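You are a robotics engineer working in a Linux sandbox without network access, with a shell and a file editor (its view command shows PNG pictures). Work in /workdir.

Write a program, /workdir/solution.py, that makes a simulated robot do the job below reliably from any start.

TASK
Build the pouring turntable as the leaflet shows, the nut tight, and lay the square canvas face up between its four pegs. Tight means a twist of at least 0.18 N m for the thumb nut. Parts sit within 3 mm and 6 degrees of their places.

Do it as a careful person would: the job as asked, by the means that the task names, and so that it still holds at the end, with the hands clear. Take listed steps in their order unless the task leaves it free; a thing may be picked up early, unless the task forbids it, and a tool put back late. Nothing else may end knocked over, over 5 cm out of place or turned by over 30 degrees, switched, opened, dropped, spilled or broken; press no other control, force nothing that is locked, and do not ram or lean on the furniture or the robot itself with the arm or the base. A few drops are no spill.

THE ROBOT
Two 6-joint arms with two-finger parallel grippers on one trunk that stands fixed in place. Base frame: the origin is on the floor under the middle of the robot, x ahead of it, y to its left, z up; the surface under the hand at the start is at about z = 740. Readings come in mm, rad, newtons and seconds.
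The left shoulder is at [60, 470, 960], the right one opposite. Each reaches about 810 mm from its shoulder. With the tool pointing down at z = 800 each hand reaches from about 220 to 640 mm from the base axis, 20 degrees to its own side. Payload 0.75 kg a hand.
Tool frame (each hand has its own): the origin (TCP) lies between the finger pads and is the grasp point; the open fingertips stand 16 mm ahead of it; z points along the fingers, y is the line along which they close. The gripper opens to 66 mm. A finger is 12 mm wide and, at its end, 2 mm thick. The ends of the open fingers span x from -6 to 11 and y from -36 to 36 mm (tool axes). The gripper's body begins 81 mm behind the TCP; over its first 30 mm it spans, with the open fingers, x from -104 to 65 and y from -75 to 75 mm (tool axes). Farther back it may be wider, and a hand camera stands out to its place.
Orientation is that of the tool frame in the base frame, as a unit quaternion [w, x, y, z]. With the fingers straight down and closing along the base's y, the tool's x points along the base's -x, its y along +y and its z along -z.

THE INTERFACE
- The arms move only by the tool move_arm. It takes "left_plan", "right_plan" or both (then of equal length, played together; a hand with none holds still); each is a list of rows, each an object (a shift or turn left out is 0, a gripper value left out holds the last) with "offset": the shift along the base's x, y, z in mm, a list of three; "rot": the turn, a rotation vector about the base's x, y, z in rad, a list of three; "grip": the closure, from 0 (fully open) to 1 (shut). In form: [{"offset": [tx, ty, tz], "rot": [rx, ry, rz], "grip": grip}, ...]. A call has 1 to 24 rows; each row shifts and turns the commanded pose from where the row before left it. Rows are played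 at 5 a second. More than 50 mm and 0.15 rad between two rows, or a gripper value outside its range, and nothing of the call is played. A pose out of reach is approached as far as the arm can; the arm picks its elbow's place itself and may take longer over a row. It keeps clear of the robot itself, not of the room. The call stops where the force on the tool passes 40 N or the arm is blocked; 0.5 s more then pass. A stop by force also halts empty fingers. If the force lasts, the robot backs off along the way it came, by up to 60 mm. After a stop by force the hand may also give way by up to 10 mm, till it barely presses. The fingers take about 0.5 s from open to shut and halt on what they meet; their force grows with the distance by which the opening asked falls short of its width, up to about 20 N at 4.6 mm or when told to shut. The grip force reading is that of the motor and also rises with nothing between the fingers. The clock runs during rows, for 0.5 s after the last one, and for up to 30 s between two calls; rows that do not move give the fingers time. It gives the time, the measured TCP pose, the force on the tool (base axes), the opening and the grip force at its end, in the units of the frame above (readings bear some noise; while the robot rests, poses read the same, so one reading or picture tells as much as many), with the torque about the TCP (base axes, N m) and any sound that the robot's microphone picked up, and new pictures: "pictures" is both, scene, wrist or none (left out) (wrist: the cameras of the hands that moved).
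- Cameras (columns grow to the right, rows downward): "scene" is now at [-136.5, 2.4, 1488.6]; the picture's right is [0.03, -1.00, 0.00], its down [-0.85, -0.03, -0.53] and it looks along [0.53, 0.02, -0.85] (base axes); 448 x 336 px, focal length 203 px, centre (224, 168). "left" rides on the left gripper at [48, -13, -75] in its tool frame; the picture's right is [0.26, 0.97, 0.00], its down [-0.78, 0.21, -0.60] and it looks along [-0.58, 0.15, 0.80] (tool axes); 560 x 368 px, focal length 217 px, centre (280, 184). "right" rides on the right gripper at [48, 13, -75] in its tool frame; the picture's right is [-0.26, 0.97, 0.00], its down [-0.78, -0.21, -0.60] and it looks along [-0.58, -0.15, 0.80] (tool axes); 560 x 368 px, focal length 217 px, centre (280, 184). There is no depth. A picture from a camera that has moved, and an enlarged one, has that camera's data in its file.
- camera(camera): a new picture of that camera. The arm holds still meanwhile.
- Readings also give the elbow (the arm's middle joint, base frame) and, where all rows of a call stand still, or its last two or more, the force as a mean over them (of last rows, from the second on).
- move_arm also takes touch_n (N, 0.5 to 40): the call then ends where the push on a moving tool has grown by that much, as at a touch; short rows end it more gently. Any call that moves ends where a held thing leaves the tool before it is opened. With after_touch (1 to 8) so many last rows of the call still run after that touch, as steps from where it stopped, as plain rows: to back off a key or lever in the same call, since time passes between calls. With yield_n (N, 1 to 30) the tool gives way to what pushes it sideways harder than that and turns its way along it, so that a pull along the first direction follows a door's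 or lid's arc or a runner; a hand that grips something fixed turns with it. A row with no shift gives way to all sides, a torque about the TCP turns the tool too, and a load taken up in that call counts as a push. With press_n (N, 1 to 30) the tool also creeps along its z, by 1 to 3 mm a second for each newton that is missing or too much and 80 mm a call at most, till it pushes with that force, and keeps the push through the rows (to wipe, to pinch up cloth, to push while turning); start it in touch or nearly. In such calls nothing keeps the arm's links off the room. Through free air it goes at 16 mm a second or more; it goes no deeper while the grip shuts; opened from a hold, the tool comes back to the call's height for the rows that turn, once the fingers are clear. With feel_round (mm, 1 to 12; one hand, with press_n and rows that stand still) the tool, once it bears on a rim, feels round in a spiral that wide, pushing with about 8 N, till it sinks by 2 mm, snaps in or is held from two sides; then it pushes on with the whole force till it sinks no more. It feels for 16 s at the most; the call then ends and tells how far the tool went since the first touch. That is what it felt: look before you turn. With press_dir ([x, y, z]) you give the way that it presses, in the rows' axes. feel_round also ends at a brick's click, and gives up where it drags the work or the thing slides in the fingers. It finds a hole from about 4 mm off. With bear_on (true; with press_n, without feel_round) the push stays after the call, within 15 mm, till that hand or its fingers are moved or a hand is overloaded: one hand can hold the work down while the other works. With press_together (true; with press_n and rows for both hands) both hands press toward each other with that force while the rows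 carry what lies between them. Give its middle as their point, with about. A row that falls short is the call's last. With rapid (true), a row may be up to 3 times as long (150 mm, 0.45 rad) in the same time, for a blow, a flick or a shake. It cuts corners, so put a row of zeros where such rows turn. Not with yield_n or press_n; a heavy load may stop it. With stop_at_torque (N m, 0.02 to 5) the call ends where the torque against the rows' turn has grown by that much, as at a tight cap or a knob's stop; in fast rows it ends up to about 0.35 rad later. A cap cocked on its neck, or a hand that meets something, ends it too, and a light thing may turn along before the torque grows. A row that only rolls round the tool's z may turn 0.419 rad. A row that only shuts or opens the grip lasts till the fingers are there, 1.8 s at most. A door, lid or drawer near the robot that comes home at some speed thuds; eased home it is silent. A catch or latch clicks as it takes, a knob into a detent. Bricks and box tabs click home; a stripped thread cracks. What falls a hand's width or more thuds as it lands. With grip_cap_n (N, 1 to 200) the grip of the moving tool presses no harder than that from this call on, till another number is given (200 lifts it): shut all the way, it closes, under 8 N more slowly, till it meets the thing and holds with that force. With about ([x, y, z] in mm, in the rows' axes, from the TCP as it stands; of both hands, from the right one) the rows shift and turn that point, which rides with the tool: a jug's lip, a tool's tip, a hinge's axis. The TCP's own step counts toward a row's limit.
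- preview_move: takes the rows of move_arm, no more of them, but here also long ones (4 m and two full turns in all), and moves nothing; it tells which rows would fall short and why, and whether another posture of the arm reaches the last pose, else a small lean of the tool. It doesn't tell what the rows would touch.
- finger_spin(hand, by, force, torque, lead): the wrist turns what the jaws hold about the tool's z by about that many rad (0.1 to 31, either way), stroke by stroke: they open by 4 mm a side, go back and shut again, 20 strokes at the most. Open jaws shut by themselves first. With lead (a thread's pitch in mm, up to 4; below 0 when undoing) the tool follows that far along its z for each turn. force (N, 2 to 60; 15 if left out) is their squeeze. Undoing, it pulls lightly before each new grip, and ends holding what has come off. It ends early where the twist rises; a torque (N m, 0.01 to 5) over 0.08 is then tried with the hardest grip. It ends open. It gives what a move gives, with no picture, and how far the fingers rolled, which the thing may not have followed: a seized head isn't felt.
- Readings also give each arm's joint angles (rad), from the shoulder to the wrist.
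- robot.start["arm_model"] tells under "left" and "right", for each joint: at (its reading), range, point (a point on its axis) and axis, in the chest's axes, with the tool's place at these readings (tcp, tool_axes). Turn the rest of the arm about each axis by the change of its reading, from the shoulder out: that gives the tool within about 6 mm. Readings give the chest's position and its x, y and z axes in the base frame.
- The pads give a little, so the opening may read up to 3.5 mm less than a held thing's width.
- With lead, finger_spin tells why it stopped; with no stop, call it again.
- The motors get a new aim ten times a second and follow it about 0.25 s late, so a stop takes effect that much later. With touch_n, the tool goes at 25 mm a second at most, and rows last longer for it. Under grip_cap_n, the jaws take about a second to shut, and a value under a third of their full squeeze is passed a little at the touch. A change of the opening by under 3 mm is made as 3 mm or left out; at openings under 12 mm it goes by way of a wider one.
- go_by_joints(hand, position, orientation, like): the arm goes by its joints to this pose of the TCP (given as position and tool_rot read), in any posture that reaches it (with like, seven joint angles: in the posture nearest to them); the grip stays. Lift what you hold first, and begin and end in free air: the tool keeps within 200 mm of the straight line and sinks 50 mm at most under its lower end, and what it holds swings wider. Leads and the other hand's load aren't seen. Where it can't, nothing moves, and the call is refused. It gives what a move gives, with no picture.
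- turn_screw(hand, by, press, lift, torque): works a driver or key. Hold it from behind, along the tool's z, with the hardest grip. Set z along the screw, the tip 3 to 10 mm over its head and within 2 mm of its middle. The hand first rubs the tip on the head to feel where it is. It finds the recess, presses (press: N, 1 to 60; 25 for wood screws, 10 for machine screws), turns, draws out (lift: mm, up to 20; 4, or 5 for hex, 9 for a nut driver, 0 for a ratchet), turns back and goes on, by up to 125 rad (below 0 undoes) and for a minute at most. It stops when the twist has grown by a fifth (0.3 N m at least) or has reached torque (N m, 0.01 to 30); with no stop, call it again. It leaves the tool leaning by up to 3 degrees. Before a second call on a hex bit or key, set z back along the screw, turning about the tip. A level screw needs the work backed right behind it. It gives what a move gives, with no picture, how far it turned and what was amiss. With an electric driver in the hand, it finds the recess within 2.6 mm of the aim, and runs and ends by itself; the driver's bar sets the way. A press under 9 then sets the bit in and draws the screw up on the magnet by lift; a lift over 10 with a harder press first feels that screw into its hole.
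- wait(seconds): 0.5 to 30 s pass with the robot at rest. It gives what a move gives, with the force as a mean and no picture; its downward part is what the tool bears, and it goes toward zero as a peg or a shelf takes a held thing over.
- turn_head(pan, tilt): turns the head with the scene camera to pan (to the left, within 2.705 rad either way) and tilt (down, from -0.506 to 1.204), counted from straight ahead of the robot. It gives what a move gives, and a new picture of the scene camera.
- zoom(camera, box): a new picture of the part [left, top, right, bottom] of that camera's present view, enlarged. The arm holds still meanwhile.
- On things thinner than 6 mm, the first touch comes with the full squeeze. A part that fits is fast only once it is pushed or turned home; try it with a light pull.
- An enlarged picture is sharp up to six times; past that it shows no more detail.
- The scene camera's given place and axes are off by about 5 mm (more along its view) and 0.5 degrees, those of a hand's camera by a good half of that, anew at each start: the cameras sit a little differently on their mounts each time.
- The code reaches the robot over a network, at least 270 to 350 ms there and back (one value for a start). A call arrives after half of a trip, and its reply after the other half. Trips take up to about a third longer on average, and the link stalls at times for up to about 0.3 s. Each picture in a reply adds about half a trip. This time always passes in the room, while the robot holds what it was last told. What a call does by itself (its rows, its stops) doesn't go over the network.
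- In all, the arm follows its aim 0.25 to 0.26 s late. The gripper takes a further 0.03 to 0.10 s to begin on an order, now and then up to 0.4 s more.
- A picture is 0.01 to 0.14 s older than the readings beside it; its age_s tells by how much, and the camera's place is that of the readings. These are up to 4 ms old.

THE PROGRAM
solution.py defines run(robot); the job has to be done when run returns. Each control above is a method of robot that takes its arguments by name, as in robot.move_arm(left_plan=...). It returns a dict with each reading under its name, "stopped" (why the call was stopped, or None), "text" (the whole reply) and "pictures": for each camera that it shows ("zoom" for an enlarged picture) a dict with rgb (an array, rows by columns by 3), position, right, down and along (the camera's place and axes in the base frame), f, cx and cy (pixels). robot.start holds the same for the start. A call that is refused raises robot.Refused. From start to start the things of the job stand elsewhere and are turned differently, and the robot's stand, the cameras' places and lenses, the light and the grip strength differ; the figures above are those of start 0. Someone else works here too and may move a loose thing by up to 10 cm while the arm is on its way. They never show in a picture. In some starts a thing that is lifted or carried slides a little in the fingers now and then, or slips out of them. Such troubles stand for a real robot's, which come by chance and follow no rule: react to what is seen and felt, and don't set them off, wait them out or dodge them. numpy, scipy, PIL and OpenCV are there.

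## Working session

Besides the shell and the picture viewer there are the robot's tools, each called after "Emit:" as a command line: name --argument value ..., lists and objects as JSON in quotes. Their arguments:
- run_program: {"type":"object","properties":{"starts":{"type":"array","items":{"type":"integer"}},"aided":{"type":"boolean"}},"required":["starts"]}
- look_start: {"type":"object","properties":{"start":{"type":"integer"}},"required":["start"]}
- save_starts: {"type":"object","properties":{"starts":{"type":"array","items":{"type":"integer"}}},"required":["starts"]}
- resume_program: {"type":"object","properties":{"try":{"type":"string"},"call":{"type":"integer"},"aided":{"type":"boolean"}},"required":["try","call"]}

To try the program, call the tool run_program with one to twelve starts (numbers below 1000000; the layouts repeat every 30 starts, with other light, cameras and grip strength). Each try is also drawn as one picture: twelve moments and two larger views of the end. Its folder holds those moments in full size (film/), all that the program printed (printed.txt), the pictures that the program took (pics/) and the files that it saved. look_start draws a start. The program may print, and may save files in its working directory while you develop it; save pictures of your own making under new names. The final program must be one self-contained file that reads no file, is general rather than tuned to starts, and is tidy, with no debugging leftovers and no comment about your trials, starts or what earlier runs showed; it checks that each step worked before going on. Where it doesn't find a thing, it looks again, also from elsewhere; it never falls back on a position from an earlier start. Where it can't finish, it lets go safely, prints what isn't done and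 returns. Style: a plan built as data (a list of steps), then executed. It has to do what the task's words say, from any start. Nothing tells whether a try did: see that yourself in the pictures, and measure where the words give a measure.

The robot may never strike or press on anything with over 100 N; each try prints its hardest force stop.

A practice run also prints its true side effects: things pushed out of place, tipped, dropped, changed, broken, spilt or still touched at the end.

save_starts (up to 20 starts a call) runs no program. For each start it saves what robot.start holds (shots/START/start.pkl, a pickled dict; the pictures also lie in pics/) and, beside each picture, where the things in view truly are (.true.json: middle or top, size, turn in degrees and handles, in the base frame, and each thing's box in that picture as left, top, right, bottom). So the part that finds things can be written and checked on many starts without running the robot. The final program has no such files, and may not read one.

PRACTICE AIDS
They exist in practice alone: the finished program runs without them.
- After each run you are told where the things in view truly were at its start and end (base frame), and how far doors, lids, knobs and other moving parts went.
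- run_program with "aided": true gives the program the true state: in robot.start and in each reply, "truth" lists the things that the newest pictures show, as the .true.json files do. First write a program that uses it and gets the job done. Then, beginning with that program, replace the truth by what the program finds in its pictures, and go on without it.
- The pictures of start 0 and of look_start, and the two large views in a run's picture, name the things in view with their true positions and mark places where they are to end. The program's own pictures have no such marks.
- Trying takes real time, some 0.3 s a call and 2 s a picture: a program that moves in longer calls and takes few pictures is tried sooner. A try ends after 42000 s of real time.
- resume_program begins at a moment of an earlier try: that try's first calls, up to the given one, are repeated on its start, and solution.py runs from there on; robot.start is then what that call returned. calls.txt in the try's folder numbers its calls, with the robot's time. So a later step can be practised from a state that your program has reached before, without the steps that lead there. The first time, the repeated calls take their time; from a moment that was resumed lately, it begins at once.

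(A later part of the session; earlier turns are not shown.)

```bash
cd /workdir && cat src/60_hand.py src/70_bench.py
```

```text
# ---------------------------------------------------------------- cameras and hands

PAD = np.array([1.8, 0.0, 12.0])    # the middle of the pads' gripping part, in the tool's frame


class Camera(Frame):
    """A camera, a little off its given mount."""

    SLACK = [4, 4, 1, 0.01, 0.01, 0.02]     # how far a fit to one of its pictures may be off

    def __init__(self, world, robot, name, parent, local, spread):
        super().__init__(world, parent, local, spread)
        self.robot, self.name, self.gains = robot, name, np.ones(3)
        self.wide = View(robot.start["pictures"][name], self)

    def frame_points(self, points, border):
        """The part of the picture that holds these points."""
        pixels, size = self.wide.project(apply(inverse(self.pose), points)), self.wide.size
        low, high = np.clip(pixels.min(0) - border, 0, size), np.clip(pixels.max(0) + border, 0, size)
        extent = size * min(0.999, max(0.25, *((high - low) / size)))
        corner = np.clip((low + high - extent) / 2, 0, size - extent - 1e-3)
        return np.r_[corner, corner + extent]

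    def shoot(self, part=None):
        if part is None:
            reply = self.robot.camera(camera=self.name)
        else:
            reply = self.robot.zoom(camera=self.name, box=part.tolist())
        picture = next(iter(reply["pictures"].values()))
        self.note(camera_pose(picture))
        view = View(picture, self)
        if self.world.balance(view):
            self.gains = view.gains
        view.gains = self.gains
        return view

    def note(self, given):
        """Takes over the pose that the robot gives with a picture."""
        self.parent.local = given


class HandCamera(Camera):
    SLACK = [0] * 6

    def __init__(self, world, robot, arm, tool):
        given = camera_pose(robot.start["pictures"][arm.side])
        self.arm, self.mount, self.last = arm, inverse(arm.kinematics.tool(arm.q)) @ given, arm.q
        super().__init__(world, robot, arm.side, tool, self.mount, [3, 3, 3, 0.007, 0.007, 0.007])

    def note(self, given):
        self.arm.q = self.arm.kinematics.refine(self.arm.q, given @ inverse(self.mount))
        self.world.fade(self.parent, Hand.PLAY, math.exp(-0.03 - np.linalg.norm(self.arm.q - self.last) / 3))
        self.last = self.arm.q


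class Hand:
    """An arm with its gripper and camera, handled by the poses that it truly takes."""

    PLAY = [1, 1, 1, 0.003, 0.003, 0.003]    # what the arm's calibration leaves unexplained
    OPEN = 66.0

    def __init__(self, world, robot, side):
        self.world, self.side, self.sign = world, side, 1 if side == "left" else -1
        self.arm = Arm(robot, side)
        self.kinematics = self.arm.kinematics
        self.flange = Flange(world, self.arm)
        self.tool = Frame(world, self.flange, np.eye(4), self.PLAY)
        self.camera = HandCamera(world, robot, self.arm, self.tool)
        self.gripper = Thing(world, "gripper", gripper_shape(self.arm.gap), self.tool)
        self.body, self.squeezing = body_points(side), False
        self.held = self.hold = None

    def true_pose(self, q):
        return pose(t=self.flange.local[:3]) @ self.kinematics.tool(q + self.flange.local[3:]) @ self.tool.local

    def joints_for(self, T):
        """The joint readings at which the tool truly has this pose; None if it cannot."""
        q = self.kinematics.solve(pose(t=-self.flange.local[:3]) @ T @ inverse(self.tool.local))
        if q is None:
            return None
        q = q - self.flange.local[3:]
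        return q if self.kinematics.margin(q) > 0.02 else None

    def joints_toward(self, T):
        """As joints_for, but drawn in toward the shoulder as far as is needed."""
        inward = -turn_z(self.bearing_of(T))[:3, 0]
        for pull in range(0, 200, 10):
            q = self.joints_for(pose(t=pull * inward) @ T)
            if q is not None:
                return q
        return None

    def bearing_of(self, T):
        """The direction from the shoulder to a pose, seen from above."""
        x, y = T[:2, 3] - self.kinematics.shoulder[:2]
        return math.atan2(y, x)

    def reach_to(self, T):
        return apart(T, self.kinematics.shoulder)

    def cloud(self, gap, load=None):
        """Points on the hand and its load in the tool's frame, each with the room that it needs."""
        points = np.vstack([finger_points(gap), self.body])
        margins = np.minimum(1.2 + 0.07 * (16 - points[:, 2]), 10)
        if load is not None:
            carried = apply(load.local, shape_points(load.shape))
            points, margins = np.vstack([points, carried]), np.r_[margins, np.full(len(carried), 2.0)]
        return points, margins

    def set_gap(self, gap):
        self.squeezing = gap == 0
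        if abs(gap - self.arm.gap) > 1:
            self.arm.play([{"grip": float(np.clip(1 - gap / self.OPEN, 0, 1))}, {}])
            self.gripper.shape = gripper_shape(self.arm.gap)

    def follow(self, path, speed=35.0, gap=None, **options):
        """Goes through these joint angles, and makes sure that nothing stopped it."""
        if gap is not None:
            self.set_gap(gap)
        stopped = self.arm.drive(path, speed, **options)
        if stopped:
            raise Trouble(f"the {self.side} hand was stopped: {stopped}")

    def go(self, goal, speed=12.0, **options):
        """Goes straight to a pose."""
        step = step_between(self.tool.pose, goal)
        count = math.ceil(max(np.linalg.norm(step[:3]) / 20, np.linalg.norm(step[3:]) / 0.1, 1))
        path = [self.joints_toward(stepped(self.tool.pose, share * step)) for share in np.arange(1, count + 1) / count]
        if any(q is None for q in path):
            raise Trouble(f"the {self.side} hand does not reach there")
        self.follow(path, speed, **options)

    def rise(self, height):
        self.go(shift(z=height) @ self.tool.pose)

    def withdraw(self):
        """Takes a hand that is down among the things out: up with a load, else back along its fingers."""
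        T = self.tool.pose
        if T[2, 3] < TABLE + 150:
            goal = shift(z=45) @ T if self.held else backed_off(T) if T[2, 2] > -0.6 else T @ shift(z=-50)
            self.nudge(goal[:3, 3] - T[:3, 3])

    def nudge(self, move, turn=(0, 0, 0), speed=8.0):
        """Shifts and turns the tool a little."""
        q = self.arm.q + self.flange.local[3:]
        J = self.kinematics.jacobian(q, self.kinematics.tool(q)[:3, 3])
        weights = np.array([1, 1, 1, 200, 200, 200])
        change = np.linalg.solve((J.T * weights ** 2) @ J + 9 * np.eye(6), (J.T * weights ** 2) @ np.r_[move, turn])
        self.follow([self.arm.q + change], speed)

    def trim(self, move, sink=0.0):
        """Shifts the fingertips sideways by the wrist alone, which sticks least, while the arm sinks."""
        axis = self.tool.pose[:3, 2]
        move = np.array([move[0], move[1], -(move[:2] @ axis[:2]) / axis[2]])
        stopped = self.arm.play([{"offset": (move - (0, 0, sink)).tolist(),
                                  "rot": (np.cross(axis, move) / Kinematics.HAND).tolist()}])
        if stopped:
            raise Trouble(f"the {self.side} hand was stopped: {stopped}")

    def roll(self, angle, lead=0.0, **options):
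        """Rolls the last joint alone to this angle, rising by lead for each turn; gives the reason if stopped."""
        axis = self.arm.command(self.arm.q + self.arm.lead)[:3, 2]
        count = math.ceil(abs(angle - self.arm.q[5]) / 0.14) or 1
        step = (angle - self.arm.q[5]) / count
        row = {"rot": (step * axis).tolist(), "offset": [0, 0, lead * step / (2 * math.pi)]}
        return self.arm.play([row] * count, **options)

    def feel_in(self):
        """Feels round for the hole under the held thing."""
        self.arm.play([{}], press_n=3, press_dir=[0, 0, -1], feel_round=3)
        self.arm.relax()

    def push(self, goal, force):
        """Goes to a pose, pushes there with this force and eases off; gives how far it stayed above the pose."""
        q = self.joints_for(goal)
        if q is None:
            raise Trouble(f"the {self.side} hand cannot push there")
        self.follow([q] + [q + self.arm.lead_for(q, force, PAD)] * 5, speed=4)
        short = self.tool.pose[2, 3] - goal[2, 3]
        dlog('   push', step_between(goal, self.tool.pose)[:3], self.arm.force)
        self.arm.relax()
        return short

    def hover(self, goal, within=2.5):
        """Corrects the tool's pose with the whole arm, ending on a way down."""
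        for _ in range(3):
            error = step_between(self.tool.pose, goal)
            if math.hypot(*error[:2]) < within and -3 < error[2] < 2 and np.linalg.norm(error[3:]) < 0.02:
                return
            self.nudge(error[:3] * 0.9, error[3:])

    def settle(self, goal, within=0.8):
        """Brings the tool down to a goal that is near; gives the shift that is left."""
        for _ in range(8):
            error = step_between(self.tool.pose, goal)[:3]
            if math.hypot(*error[:2]) < within and error[2] > -0.9:
                break
            self.trim(0.85 * error, np.clip(-0.8 * error[2], 0, 4))
        return step_between(self.tool.pose, goal)[:3]

# ---------------------------------------------------------------- the bench

# The things in the order in which they are sought, each with what it may stand on, and how high.
STOCK = [("canvas", [(None, 40)]), ("foot", [(None, 0)]), ("leaflet", [(None, 0)]),
         ("blue arm", [(None, 0)]), ("pink arm", [(None, 0)]),
         ("peg block", [(None, 0)]), ("washer board", [(None, 0)]),
         ("hub", [(None, 0), ("foot", 10)]), ("bearing", [(None, 0), ("foot", 10)]),
         *[("peg", [("peg block", 4), (None, 0), ("foot", 10)])] * 4,
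         ("nut", [("washer board", 8), (None, 0), ("foot", 10)]),
         ("washer", [("washer board", 16), (None, 0), ("foot", 10)])]

# Where the left hand looks from, mirrored for the right: x, y, yaw, lean.
LOOKOUTS = [(330, 300, -1.1, 0.0), (300, 200, 0.0, 0.55), (340, 200, 0.9, -0.2), (300, 20, 0.0, 0.55),
            (300, 380, 0.0, 0.55), (450, 300, 1.57, 0.3), (450, 150, 1.57, 0.3), (450, 150, -1.57, 0.3)]


def tool_pose(point, yaw=0.0, lean=0.0):
    """The tool with its pads at a point, turned by yaw and leaning about its closing axis."""
    return pose(t=point) @ turn_z(yaw) @ turn_y(math.pi + lean) @ pose(t=-PAD)


def footprint(thing, T):
    return apply(T, shape_points(thing.shape))


class Room:
    """The things as obstacles, where they are now."""

    def __init__(self, world, skip=()):
        self.things = [(thing, thing.pose, inverse(thing.pose)) for thing in world.things
                       if thing.known and not thing.makes_way and thing not in skip]

    def distances(self, points, within=60.0):
        """From each point to the nearest thing, up to within."""
        least = np.full(len(points), within)
        for thing, T, back in self.things:
            near = ((points - T[:3, 3]) ** 2).sum(1) < (math.hypot(thing.shape.radius, thing.shape.height) + within) ** 2
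            if near.any():
                local = apply(back, points[near])
                least[near] = np.min([least[near]] + [solid.distance(local) for solid in thing.shape.solids], 0)
        return least

    def clearance(self, hand, q, cloud):
        """The room that a hand has to spare at these joint angles."""
        points, margins = cloud
        true = apply(hand.true_pose(q), points)
        spare = np.minimum(self.distances(true, 40.0), true[:, 2] - TABLE) - margins
        as_read = apply(hand.kinematics.tool(q), points) - (0, 0, TABLE)
        return min(spare.min(), SHAPES["deck"].solids[0].distance(as_read).min())


class Bench:
    """Keeps track of all that stands on the table, and moves the hands among it."""

    def __init__(self, robot):
        self.robot, self.world = robot, World()
        self.left, self.right = self.hands = [Hand(self.world, robot, side) for side in SIDES]
        head = Frame(self.world, None, np.eye(4), np.zeros(6))
        self.scene = Camera(self.world, robot, "scene", head, np.eye(4), [4, 4, 7, 0.009, 0.009, 0.009])
        self.stock = {Thing(self.world, name, SHAPES[name]): levels for name, levels in STOCK}
        self.deck, self.stand, self.rib, self.stud = (Thing(self.world, name, SHAPES[name])
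                                                      for name in ("deck", "stand", "rib", "stud"))
        self.world.put(self.deck, None, shift(z=TABLE), np.zeros(6))
        self.calibrated = False

    def __getitem__(self, name):
        return self.all(name)[0]

    def all(self, name):
        return [thing for thing in self.stock if thing.name == name]

    def free_hands(self):
        return [hand for hand in self.hands if hand.gripper.makes_way]

    def other(self, hand):
        return self.left if hand is self.right else self.right

    def occupant(self, name, seat):
        return next((thing for thing in self.all(name)
                     if thing.parent is seat.base and apart(thing.local, seat.place) < 10), None)

    def forget(self, thing):
        thing.parent, thing.known = None, False

    def missing(self):
        return [thing for thing in self.stock if not thing.known and thing.name != "leaflet"]

    # ------------------------------------------------------------ seeing

    def look(self, hand, *wanted, close_up=False):
        """Takes a picture with a hand's camera; tells how the things fit it."""
        part = None
        if close_up:
            points = np.vstack([footprint(thing, thing.pose) for thing in wanted])
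            part = hand.camera.frame_points(points, 30)
        self.view = hand.camera.shoot(part)
        self.world.fit(self.view, hand.gripper)
        return self.study(self.view, wanted)

    def study(self, view, wanted=()):
        """Fits the known things to a picture, the wanted ones last and with more care."""
        eye = view.camera.pose[:3, 3]
        size = {thing: view.focal * min(thing.shape.radius, 50) / np.linalg.norm(thing.pose[:3, 3] - eye)
                for thing in self.stock if thing.known and thing.name != "leaflet"}
        for thing in size:
            if thing.parent is None:
                self.world.loosen(thing, [0.1, 0.1, 0, 0, 0, 0.001 * bool(thing.shape.period)])
        self.world.align(view, [thing for thing in size if size[thing] > 5])
        others = sorted((thing for thing in size if size[thing] > 9 and thing not in wanted), key=size.get, reverse=True)
        matches = {thing: self.world.fit(view, thing) for thing in others}
        if self["hub"].parent is self["foot"] and view.camera is not self.scene:
            self.world.put(self.stud, self["hub"], np.eye(4), np.zeros(6))
            self.world.loosen(self["hub"], [0.1, 0.1, 0, 0.002, 0.002, 0])
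            matches[self.stud] = self.world.fit(view, self.stud)
            self.forget(self.stud)
        return matches | {thing: self.fit_with_care(view, thing) for thing in wanted}

    def fit_with_care(self, view, thing):
        """Fits a thing, and takes it to have moved a little if it then fits clearly better."""
        plain = self.world.fit(view, thing, commit=False)
        if plain.seen > 0.2 and (plain.score < 0.62 or not plain):
            before = self.world.covariance.copy()
            if any(thing is hand.held for hand in self.hands):
                self.world.loosen(thing, [3, 0.3, 3, 0.02, 0.15, 0.03], inverse(thing.local) @ pose(t=PAD))
            elif thing.parent is None:
                self.world.loosen(thing, [5, 5, 0.5, 0.003, 0.003, 0.1 * bool(thing.shape.period)])
            elif thing.name in ("blue arm", "pink arm", "peg", "canvas"):
                self.let_spin(0.15)
            loose = self.world.fit(view, thing, commit=False)
            if not loose or loose.score < max(0.5, plain.score + 0.08 * bool(plain)):
                self.world.covariance = before
        return self.world.fit(view, thing)

    def let_spin(self, angle):
        """Allows for the turntable having turned by about this much."""
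        if self["blue arm"].parent is self["hub"]:
            self.world.loosen(self["blue arm"], [0, 0, 0, 0, 0, angle])

    def place_at(self, thing, T):
        self.world.put(thing, None, T, [25, 25, 0.4, 0.003, 0.003, 0.08 * bool(thing.shape.period)])

    def discover(self, views, thing):
        """Seeks a thing all over these pictures, and takes the place that fits best."""
        search, best = [3, 3, 0, 0, 0, 0.04 * bool(thing.shape.period)], (0.4, None, None)
        for name, level in self.stock[thing]:
            support = self[name] if name else None
            if best[0] > 0.55 or (support and not support.known):
                continue
            room = Room(self.world, [support, self.rib, self.stand] + [o for o in self.stock if o.root is thing])
            for view in views:
                thing.known = False
                for T in self.world.candidates(view, thing, TABLE + level):
                    if support and not support.shape.covers(*apply(inverse(support.pose), T[:3, 3])[:2]):
                        continue
                    if thing.name != "leaflet" and (room.distances(footprint(thing, T)).min() < -5
                                                    or room.distances(apply(T, [(0, 0, 4)]))[0] < -2):
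                        continue
                    self.place_at(thing, T)
                    match = self.world.fit(view, thing, search, commit=False)
                    merit = match.score - 0.1 if thing.name == "leaflet" else match.score * math.sqrt(match.seen)
                    if match and merit > best[0]:
                        best = (merit, view, T)
        thing.known = False
        if best[1]:
            dlog('  merit', round(best[0], 2))
            self.place_at(thing, best[2])
            self.world.fit(best[1], thing, search)
            for view in views:
                if view is not best[1]:
                    self.world.fit(view, thing)
            self.add_support(thing)

    def find_spin(self, views):
        """Finds how far the turntable has turned."""
        arm, search, tries = self["blue arm"], [2, 2, 0, 0, 0, 0.05], []
        before = arm.local
        self.let_spin(0.1)
        for view, angle in itertools.product(views, np.arange(-1.55, 1.6, 0.1)):
            arm.local = before @ turn_z(angle)
            match = self.world.fit(view, arm, search, commit=False)
            tries.append((bool(match) * match.score * math.sqrt(match.seen), view, arm.local))
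        merit, view, local = max(tries, key=lambda one: one[0])
        arm.local = local if merit > 0.4 else before
        self.world.fit(view, arm, search)

    def add_support(self, thing):
        """Notes the stand under the canvas and the rib under the washer, which are hard to see."""
        x, y, z = thing.pose[:3, 3]
        if thing.name == "canvas":
            yaw = math.pi / 2 + wrap(heading(thing.pose), math.pi / 2)
            self.world.put(self.stand, None, shift(x, y, TABLE) @ turn_z(yaw), np.zeros(6))
        if thing.name == "washer" and z > TABLE + 12:
            self.world.put(self.rib, None, shift(x, y, z - 8) @ turn_z(heading(self["washer board"].pose)), np.zeros(6))

    def survey(self):
        """Looks over the whole table, with the hands' cameras too while something is missing."""
        for hand in self.hands:
            self.park(hand)
        self.scene.note(camera_pose(self.robot.turn_head(pan=0, tilt=1.0)["pictures"]["scene"]))
        parts = [self.scene.frame_points([(x, y + aside, TABLE) for x in (210, 720) for aside in (-170, 170)], 0)
                 for y in (300, 0, -300)]
        views = [self.scene.shoot(part) for part in parts]
        studies = [self.study(view) for view in views]
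        for thing in self.stock:
            matches = [study[thing] for study in studies if thing in study]
            if thing.parent is None and not any(matches) and any(match.seen > 0.7 for match in matches):
                thing.known = False
        for thing in self.stock:
            if not thing.known:
                self.discover(views, thing)
        if self["blue arm"].parent is self["hub"] and not any(study.get(self["blue arm"]) for study in studies):
            self.find_spin(views)
        for hand in () if self.calibrated else self.hands:
            for lookout, gap in zip(LOOKOUTS, (66, 35, 15)):
                self.look_out(hand, *lookout, gap)
            self.park(hand)
        self.calibrated = True
        for hand in self.hands:
            for lookout in LOOKOUTS[1:]:
                if self.missing():
                    self.look_out(hand, *lookout, hand.OPEN)
            self.park(hand)

    def look_out(self, hand, x, y, yaw, lean, gap):
        T = tool_pose((x, y * hand.sign, 920), yaw * hand.sign, lean)
        if hand.joints_for(T) is not None:
            self.travel(hand, T, gap)
            self.look(hand)
            for thing in self.missing():
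                self.discover([self.view], thing)

    # ------------------------------------------------------------ moving

    def travel(self, hand, goal, gap=None):
        """Takes a hand to a pose through free air, no higher and no farther round than is needed."""
        here, start, end = hand.tool.pose, hand.arm.q, hand.joints_for(goal)
        if end is None:
            raise Trouble(f"the {hand.side} hand does not reach there")
        room = Room(self.world, [other.held for other in self.hands])
        cloud = hand.cloud(max(hand.arm.gap, gap or 0), hand.held)
        enough = min(12, *(room.clearance(hand, q, cloud) - 1 for q in (start, end)))
        best, most = None, min(enough, 0) - 2
        for (out, back), rise in itertools.product(((0, 0), (0, 90), (90, 0)), (0, 25, 50, 80, 120, 170)):
            ends = here @ shift(z=-out), goal @ shift(z=-back)
            top = max(T[2, 3] for T in ends) + rise
            up, over = (shift(z=top - T[2, 3]) @ T for T in ends)
            stops = [q for q in map(hand.joints_toward, [ends[0]] * bool(out) + [up, over] + [ends[1]] * bool(back))
                     if q is not None]
            way = [q for a, b in itertools.pairwise([start, *stops, end])
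                   for q in np.linspace(a, b, 2 + int(np.abs(b - a).max() / 0.04))[1:]]
            spare = min(room.clearance(hand, q, cloud) for q in way)
            if spare > most:
                best, most = stops, spare
            if most >= enough:
                break
        if best is None:
            raise Trouble(f"no free way for the {hand.side} hand")
        hand.follow([q for q in best for _ in range(2)] + [end], gap=gap)

    def make_way(self, hand):
        if self.other(hand).gripper.makes_way:
            self.park(self.other(hand))

    def park(self, hand):
        goal = tool_pose((330, 450 * hand.sign, 970))
        if np.linalg.norm(hand.tool.pose[:3, 3] - goal[:3, 3]) > 50:
            self.travel(hand, goal)
```

```bash
cd /workdir && cat src/80_plans.py src/90_plan.py
```

```text
# ---------------------------------------------------------------- choosing grasps and places

@dataclass
class Grip:
    """How a kind of thing is held from above."""
    width: float
    tips: float             # how far the fingertips stay above its underside
    along: tuple = (0,)     # how far the pads may be from its middle

    @property
    def opening(self):
        return self.width + 15


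GRIPS = {"bearing": Grip(35, 2), "hub": Grip(48, 9), "blue arm": Grip(30, 1.5, (0, -27, 27)),
         "pink arm": Grip(30, 8, (0, -27, 27)), "washer": Grip(24, -3), "nut": Grip(27, 3, (-PAD[0],)),
         "peg": Grip(28, 14), "canvas": Grip(17, 0)}
UPRIGHT, LEANS = (0,), (0, 0.15, -0.15, 0.3, -0.3, 0.45, -0.45, 0.6, -0.6)
ALL_ROUND = [turn_z(a) for a in np.arange(24) * math.pi / 12]
QUARTER_TURNS, HALF_TURNS = ALL_ROUND[::6], ALL_ROUND[::12]
BRACE_GAP, CANVAS_LIFT = 54.0, 55.0
BARELY = 10.0       # the strain of a pose that will only just do, and is not planned for


@dataclass
class Seat:
    """Where a thing goes, with heights over that place."""
    base: Thing | None
    place: np.ndarray
    depth: float = 0.0      # where it begins to go in
    home: float = 2.0       # from where it would slide home by itself
    drop: float = 0.5       # where it is let go
    turns: list = field(default_factory=lambda: ALL_ROUND)
    push: float = 0.0       # the force that a tight fit takes
    give: np.ndarray = field(default_factory=pose)      # how the seat gives way under that push

    @property
    def pose(self):
        return self.place if self.base is None else self.base.pose @ self.place

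    def miss(self, thing):
        return apply(inverse(self.pose), thing.pose[:3, 3])

    def twist(self, thing):
        """How far a thing is turned from the nearest of the turns in which it belongs here."""
        return abs(wrap(heading(inverse(self.pose) @ thing.pose), 2 * math.pi / len(self.turns)))


@dataclass
class Move:
    """A way to take a thing to its seat."""
    cost: float
    hand: Hand
    thing: Thing
    hold: np.ndarray        # the tool in the thing's frame


def holds(thing, leans):
    """The tool's poses on a thing, but for turns about its axis, each with what its lean costs."""
    grip = GRIPS[thing.name]
    for along, lean in itertools.product(grip.along, leans):
        height = grip.tips + 4 * math.cos(lean) + 5 * abs(math.sin(lean))
        yield 2 * abs(lean) + 0.15 * abs(along), tool_pose((along, 0, height), 0, lean)


def strain(hand, room, cloud, T, heights=(1.5, 40)):
    """How hard it is for a hand to work between two heights over this pose; infinite if it cannot."""
    low, high = (hand.joints_for(shift(z=z) @ T) for z in heights)
    if low is None or high is None:
        return math.inf
    margin = min(hand.kinematics.margin(low), hand.kinematics.margin(high))
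    spare = room.clearance(hand, low, cloud)
    if spare < -2:
        return math.inf
    return (4 * max(0, 0.45 - margin) + 0.3 * max(0, 4 - spare) + 0.05 * abs(low[5])
            + BARELY * (spare < 0.5 or margin < 0.08))


def easiest(hand, room, cloud, base, turns, hold, heights=(1.5, 40)):
    """The turn of a hold about a base that strains a hand least, after that strain."""
    return min(((strain(hand, room, cloud, base @ turn @ hold, heights), turn) for turn in turns), key=lambda o: o[0])


def plan_put(hand, thing, hold, seat):
    """The turn in which a thing that is held thus goes into a seat most easily, after its strain."""
    return easiest(hand, Room(hand.world, [thing]), hand.cloud(GRIPS[thing.name].opening), seat.pose, seat.turns, hold,
                   (seat.drop + 3, seat.depth + 30))


def plan_move(bench, thing, source, seat, leans=LEANS):
    """The easiest way to take a thing from the pose source to a seat; None if there is none."""
    room = Room(bench.world, [] if np.allclose(source, thing.pose) else [thing])
    best = Move(BARELY, None, None, None)
    for hand in bench.free_hands():
        cloud = hand.cloud(GRIPS[thing.name].opening)
        for cost, hold in holds(thing, leans):
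            if cost < best.cost:
                taking, turn = easiest(hand, room, cloud, source, HALF_TURNS if thing.shape.period else ALL_ROUND, hold)
                if cost + taking < best.cost:
                    cost += taking + plan_put(hand, thing, hold, seat)[0]
                    if cost < best.cost:
                        best = Move(cost, hand, thing, turn @ hold)
    return best if best.hand else None


def edge_hold(aside, yaw, roll, pitch=0.0, lift=0.0):
    """The tool on the canvas, with a finger on each face, pointing in from one side."""
    return shift(68, aside, 8.5 + lift) @ turn_z(yaw) @ turn_y(-math.pi / 2 - pitch) @ turn_z(roll)


def plan_canvas_move(bench, seat):
    """The way to take the canvas to its seat, and the tool's pose on it before the fingers shut.

    The hand points downward at first, since its body would otherwise meet the table.
    """
    canvas, room = bench["canvas"], Room(bench.world)
    best, best_start = Move(BARELY, None, None, None), None
    for hand, aside, share, roll in itertools.product(bench.hands, (-58, -48, -38, 38, 48, 58), (1, 0.5, 0),
                                                      (-math.pi / 2, math.pi / 2)):
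        yaw, cloud = share * math.atan2(aside, 68), hand.cloud(hand.OPEN)
        hold = edge_hold(aside, yaw, roll)
        putting = 0.6 * (1 - share) + abs(aside) / 100 + plan_put(hand, canvas, hold, seat)[0]
        for pitch, turn in itertools.product((0.05, 0.3, 0.4, 0.5), QUARTER_TURNS) if putting < best.cost else ():
            start = turn @ edge_hold(aside, yaw, roll, pitch, min(45 * pitch, 20 - 20 * pitch))
            poses = (canvas.pose @ start, backed_off(canvas.pose @ start))
            cost = putting + 2 * pitch + sum(strain(hand, room, cloud, T, (0, 40)) for T in poses)
            if cost < best.cost and hand.joints_for(shift(z=CANVAS_LIFT) @ canvas.pose @ turn @ hold) is not None:
                best, best_start = Move(cost, hand, canvas, turn @ hold), start
    if best_start is None:
        raise Trouble("the canvas cannot be brought to its place")
    return best, best_start


def plan_brace(bench, hand):
    """How a hand keeps the turntable from turning, clear of the other hand: the cost, the cross arm and the hold on it."""
    room, cloud, plans = Room(bench.world), hand.cloud(BRACE_GAP), [(math.inf, None, None)]
    over_foot = inverse(bench["foot"].pose)
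    for name, turn, lean, yaw in itertools.product(("blue arm", "pink arm"), HALF_TURNS, (0.7, 0.8, 0.9, 1.0, 1.15),
                                                   (0, 0.25, -0.25)):
        hold = turn @ tool_pose((88, 0, 6), yaw, lean)
        T = bench[name].pose @ hold
        spare = min(solid.distance(apply(over_foot @ T, cloud[0])).min() for solid in SHAPES["spinning hand"].solids)
        if spare > 8:
            plans.append((strain(hand, room, cloud, T) + abs(yaw) + 0.05 * max(0, 30 - spare), bench[name], hold))
    return min(plans, key=lambda plan: plan[0])


def plan_tightening(bench):
    """Shares out the work on the nut: the move of the hand that turns it, and the brace of the other."""
    nut, plans = bench["nut"], []
    (_, hold), = holds(nut, UPRIGHT)
    for hand in bench.hands:
        turning, turn = easiest(hand, Room(bench.world), hand.cloud(GRIPS["nut"].opening), nut.pose, ALL_ROUND, hold)
        bracing, *brace = plan_brace(bench, bench.other(hand))
        plans.append((Move(turning + bracing, hand, nut, turn @ hold), brace))
    move, brace = min(plans, key=lambda plan: plan[0].cost)
    if math.isinf(move.cost):
        raise Trouble("the turntable cannot be held still")
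    return move, brace


def plan_view(bench, hands, things, distance):
    """The hand, and its pose, whose camera sees these things best from that far."""
    middle = np.mean([apply(thing.pose, (0, 0, thing.shape.height)) for thing in things], 0)
    room, plans = Room(bench.world), []
    for hand, turn, lean in itertools.product(hands, ALL_ROUND[::2], (0, 0.3, -0.3, 0.6, -0.6)):
        T = turn @ turn_y(math.pi + lean) @ hand.camera.local
        T = pose(T[:3, :3], middle - distance * T[:3, :3] @ (0, -0.4, 0.92)) @ inverse(hand.camera.local)
        cost = strain(hand, room, hand.cloud(hand.OPEN), T, (-12, 12))
        if cost < BARELY:
            true_joints, hand.arm.q = hand.arm.q, hand.joints_for(T)
            seen = np.mean([bench.world.outline(hand.camera.wide, thing)[2] for thing in things])
            hand.arm.q = true_joints
            plans.append((cost + 0.5 * abs(lean) - 3 * seen, hand, T))
    if not plans:
        raise Trouble(f"the {things[0].name} cannot be looked at")
    return min(plans, key=lambda plan: plan[0])[1:]


def free_seats(bench, thing, near):
    """Places on the bare table for a thing, the roomiest and nearest first."""
    room, turn = Room(bench.world, [thing]), turn_z(math.pi / 2 * bool(thing.shape.period))
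    places = [shift(x, y, TABLE) @ turn for x in range(260, 540, 30) for y in range(-420, 421, 30)]
    spares = [min(room.distances(footprint(thing, T)).min(), apart(T, bench["foot"].pose) - 110) for T in places]
    ranked = sorted((apart(T, near) - 5 * min(spare, 45), n) for n, (T, spare) in enumerate(zip(places, spares))
                    if spare > 15)
    return [Seat(None, places[n], turns=HALF_TURNS if thing.shape.period else ALL_ROUND) for _, n in ranked]


def awkwardness(bench, place):
    """How hard it would be to build on a foot that stands at this place."""
    left, right = (hand.reach_to(place) for hand in bench.hands)
    return 6 * max(0, right - 560) + 3 * max(0, left - 620) + 20 * max(0, min(left, right) - 565)


def plan_shove(bench):
    """How to slide the foot by its hub to a better place: the hand, its hold and the way; None to leave it."""
    foot, hub = bench["foot"], bench["hub"]
    room = Room(bench.world, [thing for thing in bench.stock if thing.root is foot])
    start, options = foot.pose[:3, 3], []
    pegs = [peg.pose for peg in bench.all("peg") if peg.parent is None]
    crowding = lambda place: 3 * max(0, 150 - min([apart(place, peg) for peg in pegs] + [150]))
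    as_it_is = awkwardness(bench, start) + crowding(start) + 10 * max(0, 283 - start[0])
    for x, y in itertools.product(range(290, 500, 10), range(-140, 121, 10)):
        way = np.array([x - start[0], y - start[1], 0])
        cost = 130 + 0.4 * np.linalg.norm(way) + awkwardness(bench, (x, y)) + crowding((x, y))
        if cost < as_it_is:
            spare = room.distances(np.linspace(start, start + way, 12) + (0, 0, 8), 130.0) - 70
            cost += 3 * max(0, 30 - spare[-1]) + 6 * max(0, min(15, spare[0]) - spare.min())
            if spare.min() > min(6, spare[0] - 1) and cost < as_it_is:
                options.append((cost, way))
    for _, way in sorted(options, key=lambda option: option[0]):
        plans = []
        for hand, (cost, hold), side in itertools.product(bench.hands, holds(hub, LEANS), (-1, 1)):
            T = pose(t=hub.pose[:3, 3]) @ turn_z(math.atan2(way[1], way[0]) + side * math.pi / 2) @ hold
            cloud = hand.cloud(GRIPS["hub"].opening)
            cost += sum(strain(hand, room, cloud, pose(t=share * way) @ T) for share in (0, 0.5, 1))
            plans.append((cost, hand, inverse(hub.pose) @ T))
        cost, hand, hold = min(plans, key=lambda plan: plan[0])
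        if cost < 6:
            return hand, hold, way
    return None


def plan_drag(bench, arm, seat):
    """How to draw a cross arm away from the robot by a fingertip in its middle hole: hand, hold and way."""
    room, corner = Room(bench.world, [arm]), np.array([-2.5, 0, 16])
    hole = apply(arm.pose, (0, 0, 14))
    ways = [np.array([x - hole[0], y, 0]) for x in (262, 272, 282, 295) for y in (0, -25, 25, -50, -75, -100)]
    spare = lambda way: min(room.distances(footprint(arm, pose(t=share * way) @ arm.pose)).min() for share in (0.5, 1))
    ways.sort(key=lambda way: np.linalg.norm(way) - 6 * min(spare(way), 22))
    way = next((way for way in ways if plan_move(bench, arm, pose(t=way - (6, 0, 0)) @ arm.pose, seat)), ways[0])
    plans = []
    for hand, lean, yaw in itertools.product(bench.hands, (0.4, 0.5, 0.6), (0, 0.3, -0.3)):
        T = pose(t=hole) @ turn_z(yaw) @ shift(1.2, 0, -2.5) @ turn_y(math.pi + lean) @ pose(t=-corner)
        cost = lean + abs(yaw) + sum(strain(hand, room, hand.cloud(0), pose(t=share * way) @ T) for share in (0, 1))
        plans.append((cost, hand, inverse(arm.pose) @ T))
    cost, hand, hold = min(plans, key=lambda plan: plan[0])
    if math.isinf(cost) or spare(way) < 2:
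        raise Trouble(f"the {arm.name} cannot be taken hold of")
    return hand, hold, way




# ---------------------------------------------------------------- the job

@dataclass
class Step:
    """One step of the job; if it places a part, with the part that bears it and its seat there."""
    what: str
    skill: object
    part: str = ""
    base: str = ""
    seat: Seat = None

    def seat_on(self, bench):
        return replace(self.seat, base=bench[self.base])

    def carry_out(self, builder):
        self.skill(builder, *((self.part, self.seat_on(builder.bench)) if self.part else ()))

    def holds(self, bench):
        return not self.part or bench.occupant(self.part, self.seat_on(bench)) is not None


# A push on a cross arm's end tips the hub on its spindle; this is that motion, seen from the end hole.
TIPPING = shift(-70, 0, -21) @ turn_y(0.095) @ shift(70, 0, 21)

PLAN = [
    Step("find the parts", Builder.find_parts),
    Step("put the thrust bearing on the spindle", Builder.mount, "bearing", "foot",
         Seat(None, shift(z=30), depth=32, home=25)),
    Step("put the hub on the spindle", Builder.mount, "hub", "foot",
         Seat(None, shift(z=41), depth=21, home=14)),
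    Step("slide the foot within reach of both hands", Builder.slide_foot),
    Step("put the blue arm on the stud", Builder.mount, "blue arm", "hub",
         Seat(None, shift(z=28) @ turn_z(0.45), depth=23, home=14, turns=QUARTER_TURNS)),
    Step("put the pink arm across it", Builder.mount, "pink arm", "blue arm",
         Seat(None, turn_z(math.pi / 2), depth=16, home=8.5, drop=6, turns=HALF_TURNS)),
    Step("put the washer on the stud", Builder.mount, "washer", "hub",
         Seat(None, shift(z=42), depth=9, home=11, drop=6)),
    Step("screw the thumb nut tight", Builder.screw_on, "nut", "hub",
         Seat(None, shift(z=44), depth=7)),
    *[Step(f"put a peg into the {which} hole of the {arm}", Builder.mount, "peg", arm,
           Seat(None, end @ shift(HOLE_REACH, 0, 2), depth=12, home=6.5, push=18, give=TIPPING))
      for arm in ("blue arm", "pink arm") for which, end in zip(("first", "second"), HALF_TURNS[::-1])],
    Step("lay the canvas between the pegs", Builder.lay_canvas, "canvas", "blue arm",
         Seat(None, shift(z=26), depth=14, turns=QUARTER_TURNS)),
]
TRIES = 6       # for each step


def run(robot):
    builder, mishaps = Builder(robot), (Trouble, robot.Refused)
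    finished, failures, unsure = set(), [0] * len(PLAN), False
    while pending := [n for n, step in enumerate(PLAN) if n not in finished or not step.holds(builder.bench)]:
        n = pending[0]
        if failures[n] == TRIES:
            with contextlib.suppress(*mishaps):
                builder.clear_hands(empty=True)
            print("Not done:", "; ".join(PLAN[n].what for n in pending))
            return
        try:
            if unsure:
                dlog('== recover')
                builder.clear_hands(empty=failures[n] > 1)
                builder.find_parts()
                unsure = False
            dlog('==', PLAN[n].what, PLAN[n].part)
            finished.discard(n)
            PLAN[n].carry_out(builder)
            finished.add(n)
        except mishaps as mishap:
            dlog('!! TROUBLE', mishap)
            print(f"Trying to {PLAN[n].what}: {mishap}.")
            failures[n] += 1
            unsure = True
    print("The turntable is built and the canvas lies on it.")
```

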